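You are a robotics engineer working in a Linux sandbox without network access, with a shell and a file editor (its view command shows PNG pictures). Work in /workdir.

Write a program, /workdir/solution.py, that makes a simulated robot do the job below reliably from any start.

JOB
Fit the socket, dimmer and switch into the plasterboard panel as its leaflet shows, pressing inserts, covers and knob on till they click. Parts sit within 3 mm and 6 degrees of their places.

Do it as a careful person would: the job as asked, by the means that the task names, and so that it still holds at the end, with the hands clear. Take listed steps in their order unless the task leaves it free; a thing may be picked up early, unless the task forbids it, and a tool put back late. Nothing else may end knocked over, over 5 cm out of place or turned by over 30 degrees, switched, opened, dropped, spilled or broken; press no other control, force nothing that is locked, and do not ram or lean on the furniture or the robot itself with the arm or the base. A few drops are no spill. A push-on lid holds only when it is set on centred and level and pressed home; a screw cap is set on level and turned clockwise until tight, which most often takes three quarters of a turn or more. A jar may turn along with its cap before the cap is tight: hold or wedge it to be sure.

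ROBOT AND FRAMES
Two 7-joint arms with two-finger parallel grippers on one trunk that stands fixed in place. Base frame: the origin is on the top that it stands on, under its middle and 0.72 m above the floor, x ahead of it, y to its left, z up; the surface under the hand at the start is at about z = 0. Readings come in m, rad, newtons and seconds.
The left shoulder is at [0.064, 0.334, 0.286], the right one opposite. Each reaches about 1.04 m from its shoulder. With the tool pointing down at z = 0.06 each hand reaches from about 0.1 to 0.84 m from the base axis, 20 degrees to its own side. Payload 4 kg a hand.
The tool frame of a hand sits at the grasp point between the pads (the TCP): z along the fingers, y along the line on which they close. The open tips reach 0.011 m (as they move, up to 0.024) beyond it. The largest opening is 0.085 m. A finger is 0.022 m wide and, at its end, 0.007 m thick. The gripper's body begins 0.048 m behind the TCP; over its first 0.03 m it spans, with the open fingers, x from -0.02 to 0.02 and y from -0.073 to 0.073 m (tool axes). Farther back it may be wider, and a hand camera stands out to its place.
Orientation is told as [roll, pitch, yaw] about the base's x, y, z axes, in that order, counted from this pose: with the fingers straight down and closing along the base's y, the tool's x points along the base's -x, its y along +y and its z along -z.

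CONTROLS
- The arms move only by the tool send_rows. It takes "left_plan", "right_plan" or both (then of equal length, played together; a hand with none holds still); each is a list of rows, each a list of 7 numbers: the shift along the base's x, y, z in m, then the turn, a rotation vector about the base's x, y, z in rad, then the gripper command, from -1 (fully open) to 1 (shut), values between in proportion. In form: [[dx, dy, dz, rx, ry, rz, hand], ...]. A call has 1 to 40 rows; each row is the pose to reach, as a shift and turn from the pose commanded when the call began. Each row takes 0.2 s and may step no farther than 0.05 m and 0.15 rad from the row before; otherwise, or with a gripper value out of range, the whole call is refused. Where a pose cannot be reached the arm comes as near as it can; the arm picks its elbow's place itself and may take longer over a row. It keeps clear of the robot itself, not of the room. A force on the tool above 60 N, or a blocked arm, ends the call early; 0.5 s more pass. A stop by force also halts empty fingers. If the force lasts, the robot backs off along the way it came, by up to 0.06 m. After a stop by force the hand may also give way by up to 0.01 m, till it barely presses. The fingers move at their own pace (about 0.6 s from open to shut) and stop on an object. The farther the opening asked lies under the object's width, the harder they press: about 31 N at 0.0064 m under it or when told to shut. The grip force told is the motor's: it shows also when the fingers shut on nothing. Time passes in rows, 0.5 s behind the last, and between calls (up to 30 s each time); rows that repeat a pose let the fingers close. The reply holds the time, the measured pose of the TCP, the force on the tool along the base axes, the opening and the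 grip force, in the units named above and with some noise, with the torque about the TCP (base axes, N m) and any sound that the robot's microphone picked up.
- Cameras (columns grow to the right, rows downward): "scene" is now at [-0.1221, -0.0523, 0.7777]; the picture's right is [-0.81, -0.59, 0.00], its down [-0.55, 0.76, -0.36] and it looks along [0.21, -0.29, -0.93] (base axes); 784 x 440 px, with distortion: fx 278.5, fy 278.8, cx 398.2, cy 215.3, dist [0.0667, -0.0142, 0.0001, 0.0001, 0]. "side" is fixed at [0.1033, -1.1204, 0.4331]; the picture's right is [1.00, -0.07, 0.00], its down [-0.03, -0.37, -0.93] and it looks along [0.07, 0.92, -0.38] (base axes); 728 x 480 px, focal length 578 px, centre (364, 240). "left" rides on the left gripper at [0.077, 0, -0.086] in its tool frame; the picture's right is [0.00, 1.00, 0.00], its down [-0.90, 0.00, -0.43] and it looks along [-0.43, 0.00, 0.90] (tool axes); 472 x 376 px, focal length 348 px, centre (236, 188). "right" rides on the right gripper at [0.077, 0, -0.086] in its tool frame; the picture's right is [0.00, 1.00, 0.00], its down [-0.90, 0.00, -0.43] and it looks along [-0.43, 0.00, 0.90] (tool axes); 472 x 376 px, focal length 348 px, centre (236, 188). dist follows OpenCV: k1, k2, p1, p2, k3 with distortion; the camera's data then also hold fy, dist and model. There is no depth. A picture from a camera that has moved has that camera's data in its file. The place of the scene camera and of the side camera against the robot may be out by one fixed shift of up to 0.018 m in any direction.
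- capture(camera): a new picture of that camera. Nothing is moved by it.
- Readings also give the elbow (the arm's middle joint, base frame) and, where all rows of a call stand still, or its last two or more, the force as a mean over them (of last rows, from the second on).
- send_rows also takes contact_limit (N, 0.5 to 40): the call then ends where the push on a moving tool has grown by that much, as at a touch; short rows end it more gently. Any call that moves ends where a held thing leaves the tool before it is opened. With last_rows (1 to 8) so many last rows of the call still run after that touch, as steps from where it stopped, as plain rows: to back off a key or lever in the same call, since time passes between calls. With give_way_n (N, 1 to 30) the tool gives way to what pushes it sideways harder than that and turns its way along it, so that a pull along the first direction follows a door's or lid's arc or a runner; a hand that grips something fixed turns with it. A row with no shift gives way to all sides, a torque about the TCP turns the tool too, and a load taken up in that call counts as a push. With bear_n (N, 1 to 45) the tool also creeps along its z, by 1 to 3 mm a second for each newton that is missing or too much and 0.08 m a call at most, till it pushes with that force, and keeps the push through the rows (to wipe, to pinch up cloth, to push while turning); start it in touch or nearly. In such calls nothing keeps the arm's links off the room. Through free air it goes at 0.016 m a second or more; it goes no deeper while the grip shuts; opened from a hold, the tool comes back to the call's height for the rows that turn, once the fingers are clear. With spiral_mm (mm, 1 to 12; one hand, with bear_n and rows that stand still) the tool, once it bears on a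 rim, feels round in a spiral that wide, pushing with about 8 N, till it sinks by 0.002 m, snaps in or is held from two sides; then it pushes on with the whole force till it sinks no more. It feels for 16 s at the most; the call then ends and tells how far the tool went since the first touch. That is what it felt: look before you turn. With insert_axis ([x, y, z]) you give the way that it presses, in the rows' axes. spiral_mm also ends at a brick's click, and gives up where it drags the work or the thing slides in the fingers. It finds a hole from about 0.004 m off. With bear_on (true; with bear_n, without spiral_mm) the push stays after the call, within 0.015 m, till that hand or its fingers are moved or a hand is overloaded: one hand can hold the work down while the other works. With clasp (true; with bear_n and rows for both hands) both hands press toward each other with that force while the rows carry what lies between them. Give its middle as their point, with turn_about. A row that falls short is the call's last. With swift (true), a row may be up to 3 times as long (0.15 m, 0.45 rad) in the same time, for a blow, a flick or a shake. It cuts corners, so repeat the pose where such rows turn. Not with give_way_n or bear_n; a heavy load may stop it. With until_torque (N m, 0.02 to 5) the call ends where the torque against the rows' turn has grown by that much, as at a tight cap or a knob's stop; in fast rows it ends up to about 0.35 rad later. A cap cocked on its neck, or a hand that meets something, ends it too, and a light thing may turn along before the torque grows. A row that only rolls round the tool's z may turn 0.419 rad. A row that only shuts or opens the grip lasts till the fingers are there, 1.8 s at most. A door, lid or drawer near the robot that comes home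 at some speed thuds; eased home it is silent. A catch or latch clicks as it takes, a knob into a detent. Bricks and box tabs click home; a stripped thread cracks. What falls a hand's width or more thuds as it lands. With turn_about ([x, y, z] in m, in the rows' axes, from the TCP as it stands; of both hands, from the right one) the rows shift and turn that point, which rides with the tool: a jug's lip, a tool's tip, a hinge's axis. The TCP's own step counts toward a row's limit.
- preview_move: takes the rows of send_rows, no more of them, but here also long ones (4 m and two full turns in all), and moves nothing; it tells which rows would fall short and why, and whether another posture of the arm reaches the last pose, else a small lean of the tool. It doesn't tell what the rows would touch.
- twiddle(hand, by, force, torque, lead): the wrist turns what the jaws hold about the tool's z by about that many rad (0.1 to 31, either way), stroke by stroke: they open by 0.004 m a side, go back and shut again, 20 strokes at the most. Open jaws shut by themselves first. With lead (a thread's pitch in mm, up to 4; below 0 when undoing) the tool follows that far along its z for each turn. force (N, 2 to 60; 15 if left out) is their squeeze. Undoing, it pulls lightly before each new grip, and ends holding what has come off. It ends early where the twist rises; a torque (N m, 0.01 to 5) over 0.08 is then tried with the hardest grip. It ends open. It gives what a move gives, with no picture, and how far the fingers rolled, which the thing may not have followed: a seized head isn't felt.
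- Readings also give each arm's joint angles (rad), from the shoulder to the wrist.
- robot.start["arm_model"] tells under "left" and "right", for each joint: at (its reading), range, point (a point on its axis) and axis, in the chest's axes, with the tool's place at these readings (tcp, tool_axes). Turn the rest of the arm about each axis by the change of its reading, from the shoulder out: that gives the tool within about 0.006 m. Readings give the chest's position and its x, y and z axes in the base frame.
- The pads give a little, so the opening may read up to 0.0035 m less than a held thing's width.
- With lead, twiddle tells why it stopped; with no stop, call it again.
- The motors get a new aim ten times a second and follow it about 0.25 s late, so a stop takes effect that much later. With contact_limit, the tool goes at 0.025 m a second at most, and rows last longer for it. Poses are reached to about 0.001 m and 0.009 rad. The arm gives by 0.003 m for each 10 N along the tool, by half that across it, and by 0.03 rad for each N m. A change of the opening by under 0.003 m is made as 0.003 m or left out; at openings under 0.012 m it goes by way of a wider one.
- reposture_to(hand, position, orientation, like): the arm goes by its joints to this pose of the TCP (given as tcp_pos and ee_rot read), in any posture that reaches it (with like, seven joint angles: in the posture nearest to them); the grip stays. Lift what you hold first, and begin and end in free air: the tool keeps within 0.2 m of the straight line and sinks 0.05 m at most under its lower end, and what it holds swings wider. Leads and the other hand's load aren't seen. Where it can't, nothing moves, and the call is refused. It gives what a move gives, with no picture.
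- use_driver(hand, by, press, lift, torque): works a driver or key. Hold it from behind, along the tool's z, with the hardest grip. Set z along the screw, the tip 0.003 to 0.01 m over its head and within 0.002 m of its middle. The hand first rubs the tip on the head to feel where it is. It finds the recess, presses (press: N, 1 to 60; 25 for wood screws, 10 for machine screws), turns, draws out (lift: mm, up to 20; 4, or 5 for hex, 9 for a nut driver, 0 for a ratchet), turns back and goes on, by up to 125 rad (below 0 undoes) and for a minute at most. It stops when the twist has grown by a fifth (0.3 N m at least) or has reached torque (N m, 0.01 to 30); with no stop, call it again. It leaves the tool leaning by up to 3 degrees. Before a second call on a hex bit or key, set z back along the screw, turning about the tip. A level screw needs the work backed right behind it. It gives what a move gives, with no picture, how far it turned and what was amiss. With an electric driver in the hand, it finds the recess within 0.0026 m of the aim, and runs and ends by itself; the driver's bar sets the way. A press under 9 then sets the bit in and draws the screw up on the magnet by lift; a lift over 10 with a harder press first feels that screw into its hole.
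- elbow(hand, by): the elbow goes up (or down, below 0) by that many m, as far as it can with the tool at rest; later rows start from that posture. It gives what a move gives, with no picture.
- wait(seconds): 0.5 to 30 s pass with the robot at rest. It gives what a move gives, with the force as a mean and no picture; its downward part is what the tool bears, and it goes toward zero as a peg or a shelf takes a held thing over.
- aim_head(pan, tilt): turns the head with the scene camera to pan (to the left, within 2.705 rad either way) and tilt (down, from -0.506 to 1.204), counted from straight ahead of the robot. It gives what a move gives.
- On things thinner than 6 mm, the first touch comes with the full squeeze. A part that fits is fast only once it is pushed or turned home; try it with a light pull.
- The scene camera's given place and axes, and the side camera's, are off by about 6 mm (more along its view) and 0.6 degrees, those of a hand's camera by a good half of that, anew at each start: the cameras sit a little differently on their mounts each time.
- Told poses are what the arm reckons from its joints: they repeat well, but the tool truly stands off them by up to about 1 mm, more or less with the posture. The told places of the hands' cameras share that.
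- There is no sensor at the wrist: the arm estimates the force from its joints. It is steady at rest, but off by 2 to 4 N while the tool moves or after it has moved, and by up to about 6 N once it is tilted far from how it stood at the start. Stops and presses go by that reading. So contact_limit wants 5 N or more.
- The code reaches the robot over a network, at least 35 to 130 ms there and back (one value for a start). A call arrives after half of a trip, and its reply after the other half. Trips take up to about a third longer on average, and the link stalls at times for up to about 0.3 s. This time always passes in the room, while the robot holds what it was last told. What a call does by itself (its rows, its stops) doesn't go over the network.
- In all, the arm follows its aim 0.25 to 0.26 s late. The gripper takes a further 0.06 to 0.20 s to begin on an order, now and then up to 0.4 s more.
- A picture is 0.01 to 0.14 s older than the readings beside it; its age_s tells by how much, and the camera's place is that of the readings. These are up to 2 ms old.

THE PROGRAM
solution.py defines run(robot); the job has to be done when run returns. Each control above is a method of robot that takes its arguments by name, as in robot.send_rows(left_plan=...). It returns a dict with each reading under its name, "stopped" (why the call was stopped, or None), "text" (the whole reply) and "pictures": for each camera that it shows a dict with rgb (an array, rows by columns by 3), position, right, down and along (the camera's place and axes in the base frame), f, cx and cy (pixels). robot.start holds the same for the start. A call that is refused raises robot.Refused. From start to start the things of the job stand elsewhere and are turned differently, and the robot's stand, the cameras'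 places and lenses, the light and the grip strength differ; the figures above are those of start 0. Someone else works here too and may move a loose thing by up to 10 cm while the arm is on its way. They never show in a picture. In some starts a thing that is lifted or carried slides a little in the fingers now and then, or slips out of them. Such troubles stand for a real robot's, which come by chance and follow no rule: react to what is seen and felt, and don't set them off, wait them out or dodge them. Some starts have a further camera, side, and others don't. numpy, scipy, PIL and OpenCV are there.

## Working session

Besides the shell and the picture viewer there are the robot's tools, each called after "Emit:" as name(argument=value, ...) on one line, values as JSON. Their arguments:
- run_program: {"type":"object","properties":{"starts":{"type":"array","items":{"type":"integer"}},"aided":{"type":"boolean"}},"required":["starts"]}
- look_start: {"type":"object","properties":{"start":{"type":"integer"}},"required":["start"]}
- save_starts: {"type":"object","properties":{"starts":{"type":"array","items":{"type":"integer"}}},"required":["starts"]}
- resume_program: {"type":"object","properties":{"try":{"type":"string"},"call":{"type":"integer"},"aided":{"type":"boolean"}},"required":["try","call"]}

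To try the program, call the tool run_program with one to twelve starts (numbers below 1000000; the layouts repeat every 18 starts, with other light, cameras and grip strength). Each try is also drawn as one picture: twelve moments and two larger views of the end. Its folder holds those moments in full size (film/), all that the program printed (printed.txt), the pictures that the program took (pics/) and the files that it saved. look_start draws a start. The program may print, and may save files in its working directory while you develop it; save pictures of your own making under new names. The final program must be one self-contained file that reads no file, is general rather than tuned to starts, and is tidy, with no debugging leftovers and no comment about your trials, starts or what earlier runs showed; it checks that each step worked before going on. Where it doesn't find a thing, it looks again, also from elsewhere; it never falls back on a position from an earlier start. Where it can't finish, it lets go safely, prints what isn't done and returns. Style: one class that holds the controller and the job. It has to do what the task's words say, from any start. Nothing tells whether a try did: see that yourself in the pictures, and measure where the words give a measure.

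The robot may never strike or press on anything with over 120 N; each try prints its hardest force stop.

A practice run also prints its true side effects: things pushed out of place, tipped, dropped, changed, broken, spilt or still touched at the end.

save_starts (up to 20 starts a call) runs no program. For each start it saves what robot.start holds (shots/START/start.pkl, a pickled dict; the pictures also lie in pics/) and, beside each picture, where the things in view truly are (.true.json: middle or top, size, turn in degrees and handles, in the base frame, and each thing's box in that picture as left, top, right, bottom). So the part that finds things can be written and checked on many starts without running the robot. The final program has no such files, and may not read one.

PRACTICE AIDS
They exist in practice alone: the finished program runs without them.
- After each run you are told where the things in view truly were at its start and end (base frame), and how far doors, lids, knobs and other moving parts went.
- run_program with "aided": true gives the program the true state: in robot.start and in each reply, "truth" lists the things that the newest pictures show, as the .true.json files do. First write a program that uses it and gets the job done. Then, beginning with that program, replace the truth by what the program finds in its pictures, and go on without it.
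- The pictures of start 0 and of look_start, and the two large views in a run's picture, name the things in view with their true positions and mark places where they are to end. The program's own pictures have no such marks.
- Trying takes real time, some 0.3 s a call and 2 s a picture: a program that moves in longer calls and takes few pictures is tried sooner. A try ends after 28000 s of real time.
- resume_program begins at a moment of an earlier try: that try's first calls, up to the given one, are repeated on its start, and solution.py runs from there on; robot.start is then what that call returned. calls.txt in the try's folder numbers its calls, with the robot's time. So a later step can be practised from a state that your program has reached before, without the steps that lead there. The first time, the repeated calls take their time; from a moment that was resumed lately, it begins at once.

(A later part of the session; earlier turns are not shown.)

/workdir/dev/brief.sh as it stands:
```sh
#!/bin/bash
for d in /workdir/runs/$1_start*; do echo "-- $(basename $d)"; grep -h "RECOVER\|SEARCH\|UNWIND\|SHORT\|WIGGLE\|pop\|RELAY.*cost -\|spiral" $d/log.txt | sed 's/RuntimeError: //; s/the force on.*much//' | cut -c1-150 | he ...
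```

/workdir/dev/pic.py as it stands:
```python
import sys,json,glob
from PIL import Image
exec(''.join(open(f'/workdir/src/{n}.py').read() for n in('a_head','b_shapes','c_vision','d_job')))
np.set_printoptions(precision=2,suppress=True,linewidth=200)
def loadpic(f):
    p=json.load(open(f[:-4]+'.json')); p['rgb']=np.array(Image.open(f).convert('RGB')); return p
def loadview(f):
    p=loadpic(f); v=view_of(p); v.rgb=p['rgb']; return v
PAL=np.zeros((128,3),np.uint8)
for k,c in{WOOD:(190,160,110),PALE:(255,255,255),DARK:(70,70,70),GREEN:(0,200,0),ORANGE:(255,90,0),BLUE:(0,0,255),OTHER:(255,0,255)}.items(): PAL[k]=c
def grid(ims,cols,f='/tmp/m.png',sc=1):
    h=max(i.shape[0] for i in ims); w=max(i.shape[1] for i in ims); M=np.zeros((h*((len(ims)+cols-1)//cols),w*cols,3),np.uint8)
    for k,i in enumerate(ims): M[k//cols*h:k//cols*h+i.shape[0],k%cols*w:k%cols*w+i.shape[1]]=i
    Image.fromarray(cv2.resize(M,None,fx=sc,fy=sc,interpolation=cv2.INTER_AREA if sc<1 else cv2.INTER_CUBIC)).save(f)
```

Emit:
run_program(starts=[36,37,38,39,40,41,42,43,44])

```text
start 36: the program ran to its end; ended at 659 s after 423 calls; force stops 0; side effects: none; picture: runs/030_start36/film.png
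truly, at the start (base frame, m): wall box middle [0.18, -0.077, 0.024], turned -109.0 degrees; wall box middle [0.313, -0.076, 0.024], turned -74.0 degrees; wall box middle [0.496, -0.101, 0.024], turned -74.0 degrees; triple frame middle [0.42, -0.278, 0.006], turned -90.0 degrees; socket insert middle [0.442, -0.521, 0.02], turned -82.0 degrees; dimmer insert middle [0.194, -0.488, 0.028], turned -86.0 degrees; switch insert middle [0.336, -0.509, 0.02], turned -104.0 degrees; socket cover middle [0.272, 0.079, 0.007], turned -79.0 degrees; dimmer cover middle [0.109, -0.565, 0.007], turned -94.0 degrees; switch rocker middle [0.382, 0.022, 0.007], turned -106.0 degrees; dimmer knob middle [0.321, -0.637, 0.008], turned -76.0 degrees; worn stator middle [0.34, 0.155, 0.05], turned -90.0 degrees; panel leaflet middle [0.662, -0.22, 0.133], turned -91.0 degrees; wing nut middle [0.43, 0.17, 0.012], turned -120.0 degrees; new stator middle [0.24, 0.16, 0.05], turned -90.0 degrees; wing nut middle [0.43, 0.245, 0.012], turned -70.0 degrees
truly, at the end (base frame, m): wall box middle [0.259, -0.28, 0.034], turned -92.0 degrees; wall box middle [0.26, -0.209, 0.034], turned -89.0 degrees; wall box middle [0.26, -0.351, 0.034], turned -95.0 degrees; triple frame middle [0.26, -0.28, 0.062], turned -90.0 degrees; socket insert middle [0.26, -0.209, 0.05], turned -90.0 degrees; dimmer insert middle [0.26, -0.28, 0.057], turned -90.0 degrees; switch insert middle [0.26, -0.351, 0.05], turned -90.0 degrees; socket cover middle [0.26, -0.209, 0.066], turned -90.0 degrees; dimmer cover middle [0.26, -0.28, 0.066], turned -90.0 degrees; switch rocker middle [0.26, -0.351, 0.066], turned -90.0 degrees; dimmer knob middle [0.26, -0.28, 0.082], turned -76.0 degrees; scrap tray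 middle [0.275, 0.545, 0.018], turned -90.0 degrees; outlet flange middle [0.405, 0.375, 0.027], turned -87.0 degrees; pump leaflet middle [0.649, 0.335, 0.133], turned -90.0 degrees; wing nut middle [0.43, 0.245, 0.012], turned -70.0 degrees

start 37: the program ran to its end; ended at 686 s after 425 calls; force stops 0; side effects: none; picture: runs/030_start37/film.png
truly, at the start (base frame, m): wall box middle [0.11, -0.136, 0.024], turned -94.0 degrees; wall box middle [0.249, -0.076, 0.024], turned -69.0 degrees; wall box middle [0.478, -0.046, 0.024], turned -104.0 degrees; triple frame middle [0.43, -0.257, 0.006], turned -82.0 degrees; socket insert middle [0.408, -0.469, 0.02], turned -107.0 degrees; switch insert middle [0.256, -0.498, 0.02], turned -99.0 degrees; socket cover middle [0.138, 0.001, 0.007], turned -122.0 degrees; dimmer cover middle [0.265, -0.608, 0.007], turned -81.0 degrees; switch rocker middle [0.33, 0.043, 0.007], turned -54.0 degrees; dimmer knob middle [0.366, -0.575, 0.008], turned -107.0 degrees; panel leaflet middle [0.641, -0.251, 0.133], turned -89.0 degrees; worn stator middle [0.34, 0.155, 0.05], turned -90.0 degrees; wing nut middle [0.43, 0.17, 0.012], turned -120.0 degrees; new stator middle [0.24, 0.16, 0.05], turned -90.0 degrees
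truly, at the end (base frame, m): wall box middle [0.26, -0.279, 0.034], turned -91.0 degrees; wall box middle [0.26, -0.209, 0.034], turned -93.0 degrees; wall box middle [0.26, -0.351, 0.034], turned -88.0 degrees; triple frame middle [0.26, -0.28, 0.062], turned -90.0 degrees; socket insert middle [0.26, -0.209, 0.05], turned -91.0 degrees; switch insert middle [0.26, -0.351, 0.05], turned -90.0 degrees; socket cover middle [0.26, -0.209, 0.066], turned -90.0 degrees; dimmer cover middle [0.26, -0.28, 0.066], turned -90.0 degrees; switch rocker middle [0.26, -0.351, 0.066], turned -90.0 degrees; dimmer knob middle [0.26, -0.28, 0.082], turned -39.0 degrees; scrap tray middle [0.275, 0.545, 0.018], turned -90.0 degrees; outlet flange middle [0.405, 0.375, 0.027], turned -87.0 degrees; pump leaflet middle [0.649, 0.335, 0.133], turned -90.0 degrees; wing nut middle [0.43, 0.245, 0.012], turned -70.0 degrees
frame: something is in the way
dimmer cover: it slipped out of the fingers

start 38: the program ran to its end; ended at 609 s after 391 calls; force stops 0; side effects: none; picture: runs/030_start38/film.png
truly, at the start (base frame, m): wall box middle [0.148, -0.066, 0.024], turned -122.0 degrees; wall box middle [0.318, -0.076, 0.024], turned -90.0 degrees; wall box middle [0.458, -0.045, 0.024], turned -82.0 degrees; triple frame middle [0.424, -0.291, 0.006], turned -94.0 degrees; socket insert middle [0.378, -0.472, 0.02], turned -118.0 degrees; dimmer insert middle [0.181, -0.51, 0.028], turned -94.0 degrees; switch insert middle [0.276, -0.482, 0.02], turned -94.0 degrees; socket cover middle [0.153, 0.079, 0.007], turned -100.0 degrees; dimmer cover middle [0.149, -0.601, 0.007], turned -91.0 degrees; switch rocker middle [0.348, 0.022, 0.007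], turned -99.0 degrees; dimmer knob middle [0.34, -0.607, 0.008], turned -58.0 degrees; wing nut middle [0.43, 0.17, 0.012], turned -120.0 degrees; worn stator middle [0.34, 0.155, 0.05], turned -90.0 degrees; panel leaflet middle [0.606, -0.352, 0.133], turned -93.0 degrees; wing nut middle [0.43, 0.245, 0.012], turned -70.0 degrees; new stator middle [0.24, 0.16, 0.05], turned -90.0 degrees
truly, at the end (base frame, m): wall box middle [0.26, -0.28, 0.034], turned -92.0 degrees; wall box middle [0.26, -0.208, 0.034], turned -89.0 degrees; wall box middle [0.26, -0.352, 0.034], turned -95.0 degrees; triple frame middle [0.26, -0.28, 0.062], turned -90.0 degrees; socket insert middle [0.26, -0.209, 0.05], turned -90.0 degrees; dimmer insert middle [0.26, -0.28, 0.057], turned -90.0 degrees; switch insert middle [0.26, -0.351, 0.05], turned -90.0 degrees; socket cover middle [0.26, -0.209, 0.066], turned -90.0 degrees; dimmer cover middle [0.26, -0.28, 0.066], turned -90.0 degrees; switch rocker middle [0.26, -0.351, 0.066], turned -90.0 degrees; dimmer knob middle [0.26, -0.28, 0.082], turned -103.0 degrees; scrap tray middle [0.275, 0.545, 0.018], turned -90.0 degrees; outlet flange middle [0.405, 0.375, 0.027], turned -87.0 degrees; panel leaflet middle [0.606, -0.352, 0.133], turned -93.0 degrees; pump leaflet middle [0.649, 0.335, 0.133], turned -90.0 degrees; wing nut middle [0.43, 0.245, 0.012], turned -70.0 degrees
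wall box: it was not between the fingers

start 39: the program ran to its end; ended at 689 s after 440 calls; force stops 0; side effects: none; picture: runs/030_start39/film.png
truly, at the start (base frame, m): wall box middle [0.142, -0.029, 0.024], turned -87.0 degrees; wall box middle [0.25, -0.056, 0.024], turned -80.0 degrees; wall box middle [0.429, -0.077, 0.024], turned -74.0 degrees; triple frame middle [0.416, -0.281, 0.006], turned -96.0 degrees; socket insert middle [0.433, -0.464, 0.02], turned -91.0 degrees; dimmer insert middle [0.217, -0.481, 0.028], turned -65.0 degrees; switch insert middle [0.331, -0.526, 0.02], turned -79.0 degrees; socket cover middle [0.197, 0.076, 0.007], turned -96.0 degrees; dimmer cover middle [0.138, -0.598, 0.007], turned -91.0 degrees; switch rocker middle [0.314, 0.064, 0.007], turned -118.0 degrees; dimmer knob middle [0.416, -0.568, 0.008], turned -115.0 degrees; panel leaflet middle [0.624, -0.385, 0.133], turned -93.0 degrees; worn stator middle [0.34, 0.155, 0.05], turned -90.0 degrees; wing nut middle [0.43, 0.17, 0.012], turned -120.0 degrees; new stator middle [0.24, 0.16, 0.05], turned -90.0 degrees
truly, at the end (base frame, m): wall box middle [0.26, -0.352, 0.034], turned -89.0 degrees; wall box middle [0.26, -0.28, 0.034], turned -83.0 degrees; wall box middle [0.26, -0.209, 0.034], turned -91.0 degrees; triple frame middle [0.26, -0.28, 0.062], turned -90.0 degrees; socket insert middle [0.26, -0.209, 0.05], turned -90.0 degrees; dimmer insert middle [0.26, -0.28, 0.057], turned -90.0 degrees; switch insert middle [0.26, -0.351, 0.05], turned -90.0 degrees; socket cover middle [0.26, -0.209, 0.066], turned -89.0 degrees; dimmer cover middle [0.26, -0.28, 0.066], turned -90.0 degrees; switch rocker middle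 [0.26, -0.351, 0.066], turned -90.0 degrees; dimmer knob middle [0.26, -0.28, 0.082], turned -48.0 degrees; scrap tray middle [0.275, 0.545, 0.018], turned -90.0 degrees; outlet flange middle [0.405, 0.375, 0.027], turned -87.0 degrees; panel leaflet middle [0.624, -0.385, 0.133], turned -93.0 degrees; pump leaflet middle [0.649, 0.335, 0.133], turned -90.0 degrees; wing nut middle [0.43, 0.245, 0.012], turned -70.0 degrees
dimmer insert: it slipped out of the fingers

start 40: the program ran to its end; ended at 604 s after 378 calls; force stops 0; side effects: none; picture: runs/030_start40/film.png
truly, at the start (base frame, m): wall box middle [0.224, -0.07, 0.024], turned -82.0 degrees; wall box middle [0.316, -0.04, 0.024], turned -94.0 degrees; wall box middle [0.422, 0.001, 0.024], turned -118.0 degrees; triple frame middle [0.398, -0.27, 0.006], turned -77.0 degrees; socket insert middle [0.41, -0.572, 0.02], turned -93.0 degrees; dimmer insert middle [0.205, -0.502, 0.028], turned -72.0 degrees; switch insert middle [0.314, -0.523, 0.02], turned -72.0 degrees; socket cover middle [0.228, 0.039, 0.007], turned -116.0 degrees; dimmer cover middle [0.151, -0.632, 0.007], turned -63.0 degrees; switch rocker middle [0.329, 0.063, 0.007], turned -83.0 degrees; dimmer knob middle [0.359, -0.651, 0.008], turned -68.0 degrees; worn stator middle [0.34, 0.155, 0.05], turned -90.0 degrees; wing nut middle [0.43, 0.17, 0.012], turned -120.0 degrees; new stator middle [0.24, 0.16, 0.05], turned -90.0 degrees; panel leaflet middle [0.609, -0.284, 0.133], turned -90.0 degrees; wing nut middle [0.43, 0.245, 0.012], turned -70.0 degrees
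truly, at the end (base frame, m): wall box middle [0.26, -0.209, 0.034], turned -91.0 degrees; wall box middle [0.26, -0.28, 0.034], turned -93.0 degrees; wall box middle [0.26, -0.351, 0.034], turned -89.0 degrees; triple frame middle [0.26, -0.28, 0.062], turned -90.0 degrees; socket insert middle [0.26, -0.209, 0.05], turned -90.0 degrees; dimmer insert middle [0.26, -0.28, 0.057], turned -90.0 degrees; switch insert middle [0.26, -0.351, 0.05], turned -90.0 degrees; socket cover middle [0.26, -0.209, 0.066], turned -90.0 degrees; dimmer cover middle [0.26, -0.28, 0.066], turned -90.0 degrees; switch rocker middle [0.26, -0.351, 0.066], turned -90.0 degrees; dimmer knob middle [0.26, -0.28, 0.082], turned -68.0 degrees; scrap tray middle [0.275, 0.545, 0.018], turned -90.0 degrees; outlet flange middle [0.405, 0.375, 0.027], turned -87.0 degrees; panel leaflet middle [0.609, -0.284, 0.133], turned -90.0 degrees; pump leaflet middle [0.649, 0.335, 0.133], turned -90.0 degrees; wing nut middle [0.43, 0.245, 0.012], turned -70.0 degrees

start 41: the program ran to its end; ended at 1157 s after 637 calls; force stops 0; side effects: none; picture: runs/030_start41/film.png
truly, at the start (base frame, m): wall box middle [0.137, -0.076, 0.024], turned -67.0 degrees; wall box middle [0.286, -0.037, 0.024], turned -103.0 degrees; wall box middle [0.475, -0.162, 0.024], turned -83.0 degrees; triple frame middle [0.372, -0.255, 0.006], turned -91.0 degrees; socket insert middle [0.443, -0.448, 0.02], turned -94.0 degrees; dimmer insert middle [0.2, -0.519, 0.028], turned -102.0 degrees; switch insert middle [0.316, -0.475, 0.02], turned -75.0 degrees; socket cover middle [0.156, 0.09, 0.007], turned -56.0 degrees; dimmer cover middle [0.245, -0.615, 0.007], turned -56.0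 degrees; switch rocker middle [0.383, 0.005, 0.007], turned -95.0 degrees; dimmer knob middle [0.385, -0.595, 0.008], turned -96.0 degrees; panel leaflet middle [0.654, -0.256, 0.133], turned -87.0 degrees; worn stator middle [0.34, 0.155, 0.05], turned -90.0 degrees; wing nut middle [0.43, 0.17, 0.012], turned -120.0 degrees; new stator middle [0.24, 0.16, 0.05], turned -90.0 degrees
truly, at the end (base frame, m): wall box middle [0.26, -0.209, 0.034], turned -97.0 degrees; wall box middle [0.26, -0.351, 0.034], turned -92.0 degrees; triple frame middle [0.26, -0.28, 0.062], turned -90.0 degrees; socket insert middle [0.26, -0.209, 0.05], turned -91.0 degrees; dimmer insert middle [0.26, -0.28, 0.057], turned -90.0 degrees; switch insert middle [0.26, -0.351, 0.05], turned -90.0 degrees; socket cover middle [0.26, -0.209, 0.066], turned -90.0 degrees; dimmer cover middle [0.26, -0.28, 0.066], turned -90.0 degrees; switch rocker middle [0.26, -0.351, 0.066], turned -90.0 degrees; dimmer knob middle [0.26, -0.28, 0.082], turned -37.0 degrees; scrap tray middle [0.275, 0.545, 0.018], turned -90.0 degrees; outlet flange middle [0.405, 0.375, 0.027], turned -87.0 degrees; pump leaflet middle [0.649, 0.335, 0.133], turned -90.0 degrees; wing nut middle [0.43, 0.245, 0.012], turned -70.0 degrees
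switch insert: it slipped out of the fingers
knob: it slipped out of the fingers
knob: it was not between the fingers

start 42: the program ran to its end; ended at 548 s after 359 calls; force stops 0; side effects: none; picture: runs/030_start42/film.png
truly, at the start (base frame, m): wall box middle [0.102, -0.103, 0.024], turned -100.0 degrees; wall box middle [0.241, -0.052, 0.024], turned -104.0 degrees; wall box middle [0.465, -0.031, 0.024], turned -129.0 degrees; triple frame middle [0.425, -0.243, 0.006], turned -86.0 degrees; socket insert middle [0.404, -0.492, 0.02], turned -108.0 degrees; switch insert middle [0.283, -0.513, 0.02], turned -113.0 degrees; socket cover middle [0.118, 0.009, 0.007], turned -104.0 degrees; dimmer cover middle [0.293, -0.646, 0.007], turned -98.0 degrees; switch rocker middle [0.367, 0.049, 0.007], turned -80.0 degrees; dimmer knob middle [0.412, -0.617, 0.008], turned -86.0 degrees; panel leaflet middle [0.614, -0.32, 0.133], turned -96.0 degrees; wing nut middle [0.43, 0.17, 0.012], turned -120.0 degrees; worn stator middle [0.34, 0.155, 0.05], turned -90.0 degrees; wing nut middle [0.43, 0.245, 0.012], turned -70.0 degrees; new stator middle [0.24, 0.16, 0.05], turned -90.0 degrees; pump leaflet middle [0.649, 0.335, 0.133], turned -90.0 degrees
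truly, at the end (base frame, m): wall box middle [0.26, -0.351, 0.034], turned -82.0 degrees; wall box middle [0.259, -0.209, 0.034], turned -91.0 degrees; wall box middle [0.26, -0.28, 0.034], turned -87.0 degrees; triple frame middle [0.26, -0.28, 0.062], turned -90.0 degrees; socket insert middle [0.26, -0.209, 0.05], turned -90.0 degrees; switch insert middle [0.26, -0.351, 0.05], turned -90.0 degrees; socket cover middle [0.26, -0.209, 0.066], turned -90.0 degrees; dimmer cover middle [0.26, -0.28, 0.066], turned -89.0 degrees; switch rocker middle [0.26, -0.351, 0.066], turned -89.0 degrees; dimmer knob middle [0.26, -0.28, 0.082], turned -42.0 degrees; outlet flange middle [0.405, 0.375, 0.027], turned -87.0 degrees; panel leaflet middle [0.614, -0.32, 0.133], turned -96.0 degrees; pump leaflet middle [0.649, 0.335, 0.133], turned -90.0 degrees; wing nut middle [0.43, 0.245, 0.012], turned -70.0 degrees

start 43: the program ran to its end; ended at 615 s after 398 calls; force stops 0; side effects: none; picture: runs/030_start43/film.png
truly, at the start (base frame, m): wall box middle [0.218, -0.06, 0.024], turned -80.0 degrees; wall box middle [0.329, -0.056, 0.024], turned -81.0 degrees; wall box middle [0.436, -0.042, 0.024], turned -116.0 degrees; triple frame middle [0.421, -0.285, 0.006], turned -86.0 degrees; socket insert middle [0.383, -0.48, 0.02], turned -88.0 degrees; dimmer insert middle [0.115, -0.528, 0.028], turned -59.0 degrees; switch insert middle [0.259, -0.483, 0.02], turned -81.0 degrees; socket cover middle [0.151, 0.04, 0.007], turned -116.0 degrees; dimmer cover middle [0.251, -0.601, 0.007], turned -63.0 degrees; switch rocker middle [0.317, 0.07, 0.007], turned -55.0 degrees; dimmer knob middle [0.336, -0.657, 0.008], turned -100.0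 degrees; panel leaflet middle [0.606, -0.246, 0.133], turned -93.0 degrees; worn stator middle [0.34, 0.155, 0.05], turned -90.0 degrees; wing nut middle [0.43, 0.17, 0.012], turned -120.0 degrees; new stator middle [0.24, 0.16, 0.05], turned -90.0 degrees
truly, at the end (base frame, m): wall box middle [0.26, -0.209, 0.034], turned -90.0 degrees; wall box middle [0.26, -0.28, 0.034], turned -90.0 degrees; wall box middle [0.26, -0.351, 0.034], turned -90.0 degrees; triple frame middle [0.26, -0.28, 0.062], turned -90.0 degrees; socket insert middle [0.26, -0.209, 0.05], turned -90.0 degrees; dimmer insert middle [0.26, -0.28, 0.057], turned -90.0 degrees; switch insert middle [0.26, -0.351, 0.05], turned -90.0 degrees; socket cover middle [0.26, -0.209, 0.066], turned -90.0 degrees; dimmer cover middle [0.26, -0.28, 0.066], turned -90.0 degrees; switch rocker middle [0.26, -0.351, 0.066], turned -89.0 degrees; dimmer knob middle [0.26, -0.28, 0.082], turned -145.0 degrees; scrap tray middle [0.275, 0.545, 0.018], turned -90.0 degrees; outlet flange middle [0.405, 0.375, 0.027], turned -87.0 degrees; pump leaflet middle [0.649, 0.335, 0.133], turned -90.0 degrees; wing nut middle [0.43, 0.245, 0.012], turned -70.0 degrees

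start 44: the program ran to its end; ended at 606 s after 379 calls; force stops 0; side effects: none; picture: runs/030_start44/film.png
truly, at the start (base frame, m): wall box middle [0.128, -0.122, 0.024], turned -89.0 degrees; wall box middle [0.335, -0.038, 0.024], turned -105.0 degrees; wall box middle [0.485, -0.095, 0.024], turned -90.0 degrees; triple frame middle [0.44, -0.27, 0.006], turned -126.0 degrees; socket insert middle [0.439, -0.564, 0.02], turned -83.0 degrees; dimmer insert middle [0.088, -0.439, 0.028], turned -72.0 degrees; switch insert middle [0.329, -0.493, 0.02], turned -111.0 degrees; socket cover middle [0.33, 0.066, 0.007], turned -120.0 degrees; dimmer cover middle [0.119, -0.633, 0.007], turned -70.0 degrees; switch rocker middle [0.241, -0.031, 0.007], turned -91.0 degrees; dimmer knob middle [0.359, -0.583, 0.008], turned -120.0 degrees; panel leaflet middle [0.658, -0.312, 0.133], turned -91.0 degrees; worn stator middle [0.34, 0.155, 0.05], turned -90.0 degrees; wing nut middle [0.43, 0.17, 0.012], turned -120.0 degrees; new stator middle [0.24, 0.16, 0.05], turned -90.0 degrees; wing nut middle [0.43, 0.245, 0.012], turned -70.0 degrees
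truly, at the end (base frame, m): wall box middle [0.261, -0.351, 0.034], turned -89.0 degrees; wall box middle [0.26, -0.28, 0.034], turned -91.0 degrees; wall box middle [0.26, -0.208, 0.034], turned -90.0 degrees; triple frame middle [0.26, -0.28, 0.062], turned -90.0 degrees; socket insert middle [0.26, -0.209, 0.05], turned -91.0 degrees; dimmer insert middle [0.26, -0.28, 0.057], turned -90.0 degrees; switch insert middle [0.26, -0.351, 0.05], turned -89.0 degrees; socket cover middle [0.26, -0.209, 0.066], turned -90.0 degrees; dimmer cover middle [0.26, -0.28, 0.066], turned -90.0 degrees; switch rocker middle [0.26, -0.351, 0.066], turned -90.0 degrees; dimmer knob middle [0.26, -0.28, 0.082], turned -98.0 degrees; scrap tray middle [0.275, 0.545, 0.018], turned -90.0 degrees; outlet flange middle [0.405, 0.375, 0.027], turned -87.0 degrees; pump leaflet middle [0.649, 0.335, 0.133], turned -90.0 degrees; wing nut middle [0.43, 0.245, 0.012], turned -70.0 degrees; panel leaflet middle [0.658, -0.312, 0.133], turned -91.0 degrees
dimmer insert: it slipped out of the fingers
```

```bash
cd /workdir; dev/brief.sh 030 12; for s in 39 41 42; do echo "== $s"; sed -n '/start (.wall box., 0/,/start (.socket insert/p' runs/030_start$s/log.txt | grep "plan\|held\|inspect\|lower_in\|WIG" | cut -c1-130; done
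```

```text
-- 030_start36
  WIGGLE sank 0.0 [1.4, -2.6, 8.4]
   #246 t=395 {'bear_n': 10, 'spiral_mm': 4, 'insert_axis': [0, 0, -1]} z=78.8 tip=64.1 F [2.8, 0.1, 0.3] w 0.0809 it sank and bears again, or is held
  WIGGLE sank 3.0 [1.4, 0.9, -0.9]
  WIGGLE sank 3.2 [-0.3, -1.0, 0.1]
-- 030_start37
  RECOVER #223 pic 50 held w 0.0808 [ 260.4 -276.6   83.7] -90.6 sup 0.93 ['frame: something is in the way']
  WIGGLE sank 2.7 [0.7, -0.4, -1.0]
  RECOVER #308 pic 63  w 0.0 [ 301.8 -526.   110.6] -173.3 sup 0.93 ['dimmer cover: it slipped out of the fingers']
  SEARCH dimmer cover [ 301.8 -526.     0. ] #312-328 [('[ 285.2 -580.2   -0.2] 8.7', 'tilt 0.01')] merits [(382, 0.0), (382, 0.0), (382, 0.0), (382, 
-- 030_start38
  RECOVER #39 pic 12  w 0.0853 [459.5 -44.   69.7] -148.5 sup 0.06 ['wall box: it was not between the fingers']
  SEARCH wall box [457.6 -44.9  -0. ] #43-59 [('[318.  -75.9  -0. ] 87.0', 'tilt 0.00'), ('[541.3 -78.4  -0.6] -76.8', 'tilt 0.00')] merits [(583, 0.0
  WIGGLE sank 3.1 [-1.0, 2.4, 2.1]
-- 030_start39
  RECOVER #152 pic 35  w 0.0 [ 230.1 -549.4  102.5] 114.8 sup 0.92 ['dimmer insert: it slipped out of the fingers']
  SEARCH dimmer insert [ 230.1 -549.4    0. ] #156-172 [('[ 234.7 -482.6   -0.2] 20.3', 'tilt 0.01')] merits [(653, 0.0), (649, 0.0), (649, 0.0), (649
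  WIGGLE sank 0.1 [0.1, 0.0, 10.2]
   #267 t=436 {'bear_n': 10, 'spiral_mm': 4, 'insert_axis': [0, 0, -1]} z=76.4 tip=61.7 F [2.2, 0.4, 2.7] w 0.0809 it sank and bears again, or is held
  WIGGLE sank 2.8 [0.4, 0.9, 0.3]
-- 030_start40
  WIGGLE sank 2.9 [-1.5, -0.5, -0.6]
  WIGGLE sank 0.4 [-1.6, -0.9, 7.1]
   #338 t=541 {'bear_n': 10, 'spiral_mm': 4, 'insert_axis': [0, 0, -1]} z=90.6 tip=68.1 F [0.8, -1.1, 0.8] w 0.0547 it sank and bears again, or is hel
-- 030_start41
  RECOVER #190 pic 43  w 0.0333 [ 315.4 -474.4   82.6] 105.7 sup 0.92 ['switch insert: it slipped out of the fingers']
  SEARCH switch insert [ 315.4 -474.4    0. ] #194-210 [('[ 314.5 -475.1   -0.4] 105.1', 'tilt 0.01')] merits [(759, 0.0), (759, 0.0), (759, 0.0), (75
  WIGGLE sank 2.8 [1.4, 1.0, -1.6]
  RECOVER #426 pic 87  w 0.0 [ 367.8 -397.2  120.4] 168.8 sup 0.61 ['knob: it slipped out of the fingers']
  SEARCH knob [ 367.8 -397.2    0. ] #430-446 [] merits [(0, 0.0), (0, 0.0), (-45, 0.0), (-47, 0.0), (-48, 0.0)]
  SEARCH knob [ 259.6 -280.     0. ] #446-462 [] merits [(0, 0.0), (0, 0.0), (-46, 3.0), (-60, 0.1), (-62, 0.1)]
  UNWIND [-1.7  0.3 -1.3  1.7  0.3  1.4 -0.3]
  SEARCH knob [ 479.6 -280.     0. ] #462-479 [] merits [(0, 0.0), (0, 0.0), (-56, 0.1), (-75, 0.0), (-77, 0.0)]
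  SEARCH knob [ 396.8 -108.     0. ] #479-482 [] merits []
  SEARCH knob [210.6 -65.6   0. ] #482-485 [] merits []
  SEARCH knob [  61.4 -184.6    0. ] #485-502 [] merits [(0, 0.0), (0, 0.0), (-364, 2.5), (-440, 0.5), (-492, 1.9)]
  SEARCH knob [  61.4 -375.5    0. ] #502-502 [] merits []
-- 030_start42
-- 030_start43
  WIGGLE sank 2.8 [-2.0, -0.6, 0.1]
  WIGGLE sank 2.1 [-2.4, 1.7, -0.9]
  WIGGLE sank 0.4 [-5.8, -3.9, 6.3]
   #358 t=553 {'bear_n': 10, 'spiral_mm': 4, 'insert_axis': [0, 0, -1]} z=90.9 tip=68.4 F [-0.3, -2.5, 1.3] w 0.0547 it sank and bears again, or is he
-- 030_start44
  RECOVER #148 pic 35  w 0.0275 [ 194.8 -435.2  121.4] 118.6 sup 0.85 ['dimmer insert: it slipped out of the fingers']
   SHORT [ 5.   0.4 -3.7] [-6. -1.  5.] [0.32, -0.69, 0.11, -0.38, -0.47, 0.18] [-0.372, 0.428, 0.443, 2.246, -0.161, 1.023, -0.173] F [1.8, -1.7, 0.4
   SHORT [-3.3 -1.4  6.9] [-7. 22. -0.] [0.32, -0.71, 0.14, -0.36, -0.48, 0.18] [-0.361, 0.346, 0.452, 2.217, -0.138, 1.115, -0.192] F [-0.3, 0.8, 0.2
  SEARCH dimmer insert [ 194.8 -435.2    0. ] #152-168 [('[ 161.  -505.6   -0.8] 15.6', 'tilt 0.00')] merits [(558, 0.0), (558, 0.0), (558, 0.0), (558
  WIGGLE sank 3.2 [-1.3, 1.3, 0.8]
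== 39
  plan wall box [427.5 -77.7  -0.1] 15.0 cost 0.11 turn -158 lean -0.07 final
  plan wall box [427.3 -78.   -0.1] 15.0 cost -0.19 turn -158 lean -0.07 final
  held  [ 0.  -0.2  0.2] [-0. -2.  0.] sup 0.98 top 0.13
  lower_in True [ 0.1  0.3 11.7] [-2.  3. -5.]
  inspect [ 0.3 -0.6 -0. ] [0. 3. 1.] sup 0.99 n 142
  plan wall box [248.9 -57.2  -0.1] 9.0 cost 0.22 turn -158 lean -0.14 final
  plan wall box [249.1 -57.2   0.1] 9.0 cost -0.08 turn -158 lean -0.14 final
  held  [-0.3 -0.3 -0.8] [-2.  7.  0.] sup 1.00 top 0.13
  lower_in True [ 0.1 -0.1 10.8] [ 7. -3. -1.]
  inspect [ 0.2 -1.1  0. ] [ 2.  1. -2.] sup 0.99 n 142
  plan wall box [141.  -30.3  -0.1] 3.0 cost 0.28 turn 180 lean -0.14 final
  plan wall box [140.7 -30.3  -0. ] 3.0 cost -0.02 turn 180 lean -0.14 final
  held  [ 0.5 -0.4 -0.4] [ 1. -4.  0.] sup 0.99 top 0.13
  lower_in True [-0.5  0.1 11.7] [ 4. -1.  7.]
  inspect [-0.4 -0.5  0.1] [ 1. -1.  0.] sup 1.00 n 144
== 41
  plan wall box [136.6 -76.8  -0.1] 24.0 cost 0.11 turn -135 lean -0.07 final
  plan wall box [136.9 -76.8  -0.1] 24.0 cost -0.19 turn -135 lean -0.07 final
  held  [-0.5 -0.2 -0.2] [-0.  2.  0.] sup 0.97 top 0.13
  lower_in True [ 0.4 -0.2 11.1] [ 1. -3. -3.]
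  inspect [ 0.1 -0.8 -0.4] [ 1.  6. -1.] sup 1.00 n 144
  plan wall box [285.3 -37.3  -0.1] 75.0 cost 0.22 turn 112 lean -0.14 final
  plan wall box [284.7 -37.2  -0.3] 78.0 cost -0.08 turn 112 lean -0.14 final
  held  [0.1 0.4 0.3] [ 4. -1.  0.] sup 1.00 top 0.13
  lower_in True [-0.5 -0.  12.3] [2. 3. 2.]
  inspect [-0.5 -0.3 -0.4] [ 1.  1. -3.] sup 0.99 n 143
  plan wall box [ 473.8 -161.8   -0.1] 9.0 cost 1.59 turn -45 lean -0.14 ('RELAY', '[209.7 -45.3   0. ] 9.0')
  plan wall box [ 474.2 -162.5   -0.3] 9.0 cost 1.29 turn -45 lean -0.14 ('RELAY', '[209.7 -45.3   0. ] 9.0')
  plan wall box [209.7 -45.3   0. ] 9.0 cost 0.26 turn 180 lean -0.14 final
  plan wall box [207.7 -44.5  -0.3] 3.0 cost -0.04 turn 180 lean -0.14 final
  held  [0.3 0.1 0.2] [ 2. -1.  0.] sup 1.00 top 0.13
  lower_in True [-0.3  0.3 11.7] [ 4. -0.  1.]
  inspect [-0.9  0.4 -0.2] [ 1. -0.  1.] sup 1.00 n 144
== 42
  plan wall box [240.9 -52.9  -0.1] 75.0 cost 0.11 turn 135 lean -0.07 final
  plan wall box [241.  -52.6  -0.2] 75.0 cost -0.19 turn 135 lean -0.07 final
  held  [ 0.3 -0.1 -0.3] [-3.  1.  0.] sup 0.98 top 0.13
  lower_in True [-0.1 -0.2 10.7] [ 2. -3.  0.]
  inspect [-0.7 -0.1 -0.5] [-1.  4. -1.] sup 0.99 n 143
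  plan wall box [464.4 -32.   -0.1] 51.0 cost 0.22 turn 112 lean -0.14 final
  plan wall box [464.2 -31.6  -0.5] 51.0 cost -0.08 turn 112 lean -0.14 final
  held  [ 0.4 -0.2 -0.3] [-2. -2.  0.] sup 0.99 top 0.13
  lower_in True [ 0.3 -0.2 12. ] [-0.  3. -3.]
  inspect [-0.1 -0.8 -0.4] [1. 1. 5.] sup 0.99 n 142
  plan wall box [ 101.7 -103.8   -0. ] 81.0 cost 0.33 turn 112 lean -0.21 final
  plan wall box [ 101.4 -103.6   -0.4] 78.0 cost 0.04 turn 112 lean -0.21 final
  held  [ 0.5  0.3 -0.3] [-1.  7.  0.] sup 0.99 top 0.13
  lower_in True [-0.2  0.8 11.9] [ 8. -3.  4.]
  inspect [ 0.1  0.5 -0.4] [1. 3. 1.] sup 0.99 n 143
```

```bash
cd /workdir && cat dev/pics.py | head -30; grep -n "start ('knob" -A14 runs/030_start42/log.txt | cut -c1-160; ls runs/030_start42/pics | tail -12; ls runs/030_start42
```

```text
import sys
exec(open('/workdir/dev/pic.py').read())
def nth(run,n):
    return sorted(glob.glob(f'/workdir/runs/{run}/pics/*_right.png')+glob.glob(f'/workdir/runs/{run}/pics/*_left.png')+glob.glob(f'/workdir/runs/{run}/pics/*_scene.png'))
def bycall(run,call):
    import re
    caps=[int(l.split()[0]) for l in open(f'/workdir/runs/{run}/calls.txt') if 'capture' in l]
    fs=[f for f in nth(run,0) if not f.split('/')[-1].startswith('000')]
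    k=min(range(len(caps)),key=lambda i:abs(caps[i]-call))
    return fs[k]
if __name__=='__main__':
    ims=[]
    for a in sys.argv[1:]:
        run,calls=a.split(':')
        for c in calls.split(','):
            f=bycall(run,int(c)); print(f); ims.append(np.array(Image.open(f).convert('RGB')))
    grid(ims,3)
186:== start ('knob', 1)
187-  plan knob [ 411.8 -617.1   -0. ] -0.0 cost 0.21 turn 158 lean -0.14 final
188-  travel #332 [ 423.2 -621.8   93.8] 157.5 [0.51, -0.65, 0.11, 0.26, -0.14, 0.0] j [-1.1  0.8 -0.7  1.6  0.6  1.1 -0.2]
189-  measure True [ 0.7 -0.1 -0.1] [-0. -0. -0.] sup 0.69
190-  plan knob [ 412.5 -617.3   -0.1] -0.0 cost -0.09 turn 158 lean -0.14 final
191-  measure True [-0.1  0.4  0. ] [-0.  0. -0.] sup 0.58
192-  measure True [-0.7 -1.  -0.2] [-0. -0.  0.] sup 0.60
193-  travel #347 [ 262.7 -279.1  132.2] -157.5 [0.25, 0.27, 0.15, 0.12, -0.14, 0.0] j [-0.6  0.4 -1.1  2.3  0.5  0.8 -0.4]
194-  held  [-0.1  0.  -0.1] [  5. -14.  -0.] sup 0.97 top 0.13
195-  drift 11 [ 0.   0.1 -0.2] [ 0.  0. -0.] sup 0.80 n 370
196-   #353 t=538 {'contact_limit': 7} z=104.1 tip=79.4 F [1.1, 0.1, 1.4] w 0.0347 the force on the tool changed by as much 
197-  lower_in True [-0.1  0.4  1. ] [ 0.  2. -5.]
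198-   #354 t=540 {'contact_limit': 22} z=102.9 tip=78.3 F [-0.4, 0.3, 1.6] w 0.0347 the force on the tool changed by as much snap
199-  drift 11 [ 0.1 -0.  -0.3] [ 0.  0. -0.] sup 0.85 n 544
200-  inspect [0.2 0.1 0.1] [ -4. -13.  -0.] sup 0.82 n 59
368_right.json
368_right.png
372_right.json
372_right.png
378_right.json
378_right.png
383_right.json
383_right.png
387_right.json
387_right.png
398_right.json
398_right.png
calls.txt
film
film.png
log.txt
map_right.png
pics
printed.txt
solution.py
state.pkl
```

View /workdir/runs/030_start42/film.png

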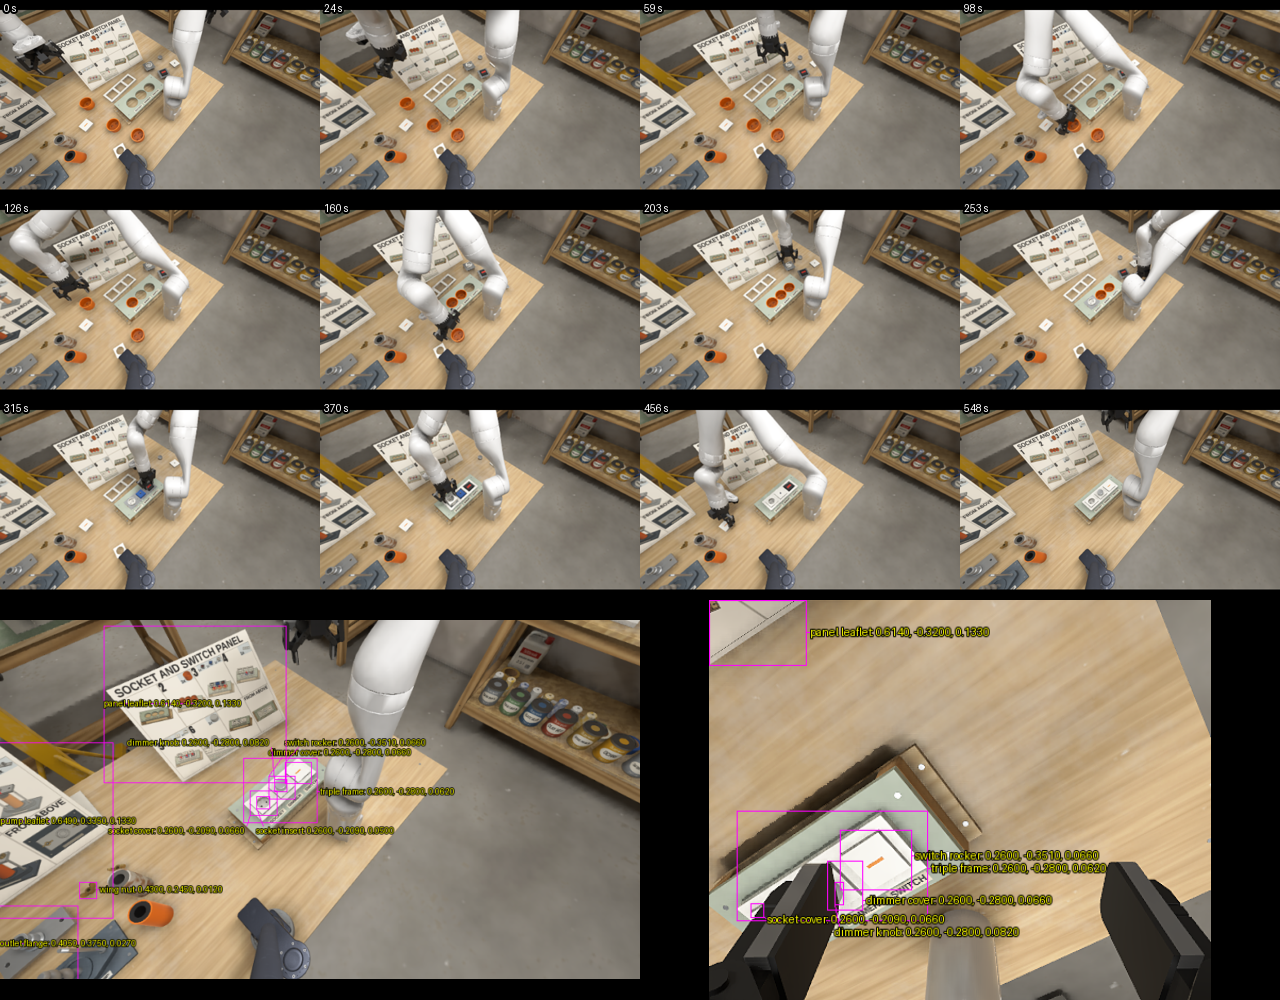

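```bash
cd /workdir && grep -n "held\|inspect" -B1 runs/030_start42/log.txt | head -24 | cut -c1-100; python dev/pics.py 030_start42:333,340,348,357,42,52
```

```text
21-  travel #48 [ 260.6 -208.5  126.9] -135.0 [0.26, 0.56, 0.15, 0.22, -0.07, 0.0] j [-0.4  0.6 -1.4
22:  held  [ 0.3 -0.1 -0.3] [-3.  1.  0.] sup 0.98 top 0.13
--
26-  drift 1 [ 0.  -0.1 -0.1] [-0. -0. -1.] sup 0.91 n 221
27:  inspect [-0.7 -0.1 -0.5] [-1.  4. -1.] sup 0.99 n 143
--
35-  travel #75 [ 261.9 -279.4  127.6] -157.5 [0.25, 0.27, 0.15, 0.12, -0.14, -0.0] j [-0.7  0.5 -1.
36:  held  [ 0.4 -0.2 -0.3] [-2. -2.  0.] sup 0.99 top 0.13
--
40-  drift 2 [-0.2  0.4 -0.1] [-1. -0.  5.] sup 0.96 n 333
41:  inspect [-0.1 -0.8 -0.4] [1. 1. 5.] sup 0.99 n 142
--
49-  travel #96 [ 262.9 -349.9  128.1] -157.5 [0.26, 0.02, 0.14, 0.37, -0.21, 0.0] j [-0.9  0.6 -1.3
50:  held  [ 0.5  0.3 -0.3] [-1.  7.  0.] sup 0.99 top 0.13
--
54-  drift 3 [0.1 0.7 0. ] [-1. -1.  1.] sup 0.92 n 240
55:  inspect [ 0.1  0.5 -0.4] [1. 3. 1.] sup 0.99 n 143
--
65-  travel #126 [ 261.2 -209.9  128.9] 157.5 [0.25, 0.47, 0.15, -0.86, -0.07, 0.0] j [-0.5  0.4 -1.
66:  held  [ 0.5 -0.5  0.7] [-4. -8. -2.] sup 0.92 top 0.13
--
69-  lower_in True [ 0.9 -0.4  1.6] [-5.  3. -6.]
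70:  held  [-0.3  0.4 -0.1] [-1. -6. -9.] sup 0.88 top 0.13
71:  held  [-0.4  0.2 -0.3] [ -1.  -6. -10.] sup 0.86 top 0.13
/workdir/runs/030_start42/pics/372_right.png
/workdir/runs/030_start42/pics/378_right.png
/workdir/runs/030_start42/pics/387_right.png
/workdir/runs/030_start42/pics/398_right.png
/workdir/runs/030_start42/pics/050_right.png
/workdir/runs/030_start42/pics/060_right.png
```

View /tmp/m.png

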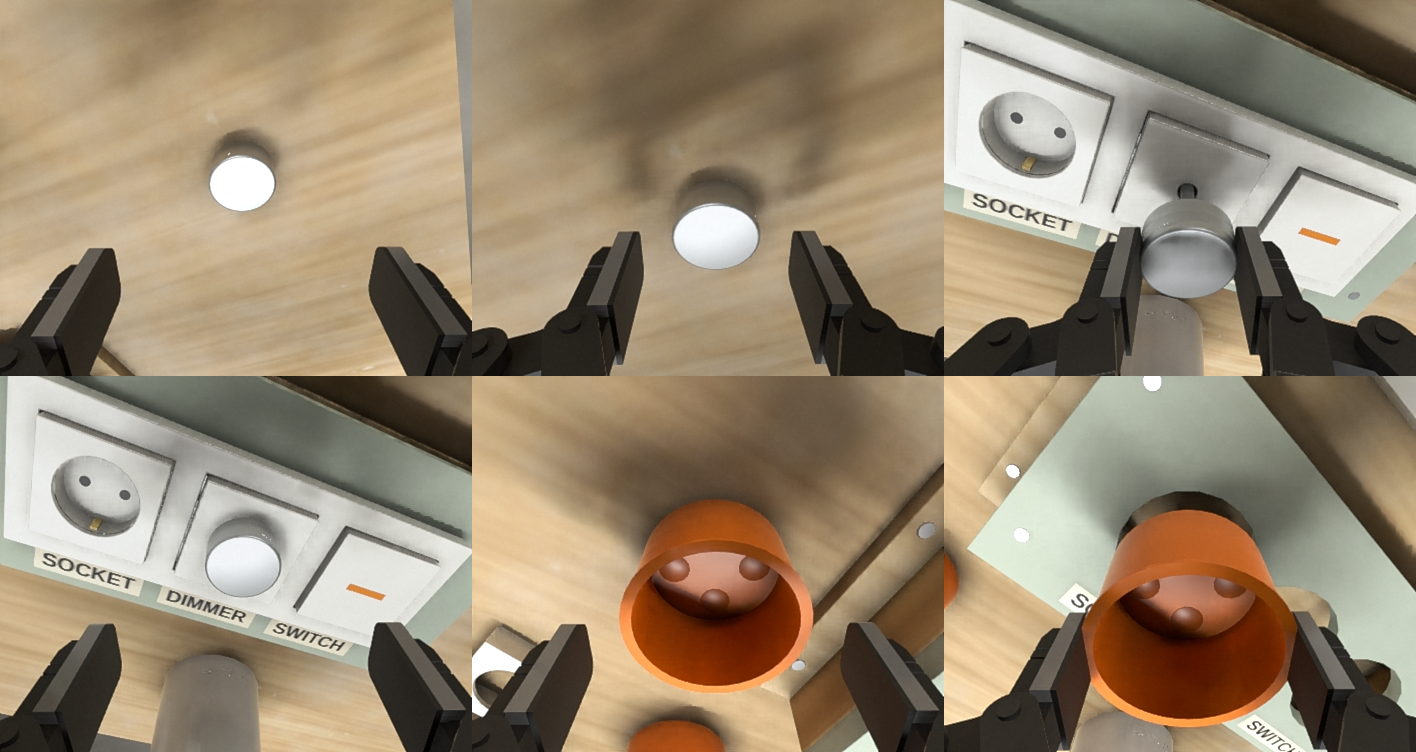

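```bash
cd /workdir && cat dev/h.py; cat dev/pic.py; head -60 runs/030_start42/calls.txt | tail -25 | cut -c1-140; cat runs/030_start42/pics/060_right.json
```

```text
exec(open('/workdir/dev/pic.py').read())
import pickle
CAM=np.eye(4); 
a=np.arcsin(0.43); 
def tool_of(v):
    c=np.eye(4); c[:3,0]=[0,1,0]; c[:3,2]=[-0.4329,0,0.9014]; c[:3,1]=np.cross(c[:3,2],c[:3,0]); c[:3,3]=[0.077,0,-0.086]
    return v.told@np.linalg.inv(c)
def blank(v,tool,w,k=21):
    fingers = np.zeros_like(v.colours)
    for solid in finger_solids(w):
        cv2.fillConvexPoly(fingers, cv2.convexHull(np.int32(project(v, carried(tool, corners(solid))))), 1)
    v.colours[cv2.dilate(fingers, np.ones((k, k))) > 0] = 0
def draw(v,form,pose,fit=None,sc=2):
    im=cv2.resize(v.rgb,None,fx=sc,fy=sc,interpolation=cv2.INTER_CUBIC)
    for p in project(v,carried(pose,form.edges[:,:3])): cv2.circle(im,tuple(np.int32((p+0.5)*sc)),1,(0,0,255),-1)
    if fit:
        for p in fit.pixels: cv2.circle(im,tuple(np.int32((p+0.5)*sc)),2,(255,0,0),-1)
    return im
import time
def pics(run): return sorted(glob.glob(f'runs/{run}/pics/*_right.png'),key=lambda f:int(f.split('/')[-1].split('_')[0]))
def views_of(run,src,idx):
    st=pickle.load(open(f'runs/{src}/state.pkl','rb')); out=[]
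    for f in [pics(run)[i] for i in idx]:
        v=loadview(f); v.pose=v.told@st['mount']; blank(v,tool_of(v),0.085); v.screens=[]
        c=v.colours
        v.novelty=np.select([c==0,c&(BARE|GREEN)>0,c&WOOD>0],[0,-1,-0.2],1).astype(np.float32); out.append(v)
    return out
def overlay(v,form,pose,sc=3,r=70):
    im=cv2.resize(v.rgb,None,fx=sc,fy=sc,interpolation=cv2.INTER_CUBIC)
    for o,b,t in form.solids:
        for z in (b,t): cv2.polylines(im,[np.int32((project(v,carried(pose,np.c_[o,np.full(len(o),z)]))+.5)*sc)],True,(0,255,0),1)
    c=np.int32(project(v,carried(pose,np.array([0,0,form.height/2]))))
    c=np.clip(c,r,[472-r,376-r]); return im[(c[1]-r)*sc:(c[1]+r)*sc,(c[0]-r)*sc:(c[0]+r)*sc]
import sys,json,glob
from PIL import Image
exec(''.join(open(f'/workdir/src/{n}.py').read() for n in('a_head','b_shapes','c_vision','d_job')))
np.set_printoptions(precision=2,suppress=True,linewidth=200)
def loadpic(f):
    p=json.load(open(f[:-4]+'.json')); p['rgb']=np.array(Image.open(f).convert('RGB')); return p
def loadview(f):
    p=loadpic(f); v=view_of(p); v.rgb=p['rgb']; return v
PAL=np.zeros((128,3),np.uint8)
for k,c in{WOOD:(190,160,110),PALE:(255,255,255),DARK:(70,70,70),GREEN:(0,200,0),ORANGE:(255,90,0),BLUE:(0,0,255),OTHER:(255,0,255)}.items(): PAL[k]=c
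def grid(ims,cols,f='/tmp/m.png',sc=1):
    h=max(i.shape[0] for i in ims); w=max(i.shape[1] for i in ims); M=np.zeros((h*((len(ims)+cols-1)//cols),w*cols,3),np.uint8)
    for k,i in enumerate(ims): M[k//cols*h:k//cols*h+i.shape[0],k%cols*w:k%cols*w+i.shape[1]]=i
    Image.fromarray(cv2.resize(M,None,fx=sc,fy=sc,interpolation=cv2.INTER_AREA if sc<1 else cv2.INTER_CUBIC)).save(f)
36 92.2 s capture
37 93.4 s preview_move
38 96.8 s send_rows
39 97.7 s send_rows
40 97.8 s capture
41 99.7 s send_rows
42 100.7 s send_rows
43 101.7 s send_rows
44 102.7 s send_rows
45 102.8 s capture
46 104.3 s send_rows
47 105.7 s send_rows
48 108.1 s send_rows
49 108.2 s capture
50 109.9 s send_rows
51 110.9 s send_rows
52 111.8 s send_rows
53 112.8 s send_rows
54 117.9 s send_rows
55 119.1 s send_rows
56 121.0 s send_rows
57 122.2 s send_rows
58 122.3 s capture
59 122.8 s preview_move
60 126.3 s send_rows
{"position": [0.3177, -0.1495, 0.2085], "right": [0.7096, -0.7046, 0.005], "down": [-0.617, -0.6177, 0.4877], "along": [-0.3406, -0.3491, -0.873], "f": 348.1, "cx": 236.0, "cy": 188.0, "age_s": 0.044}
```

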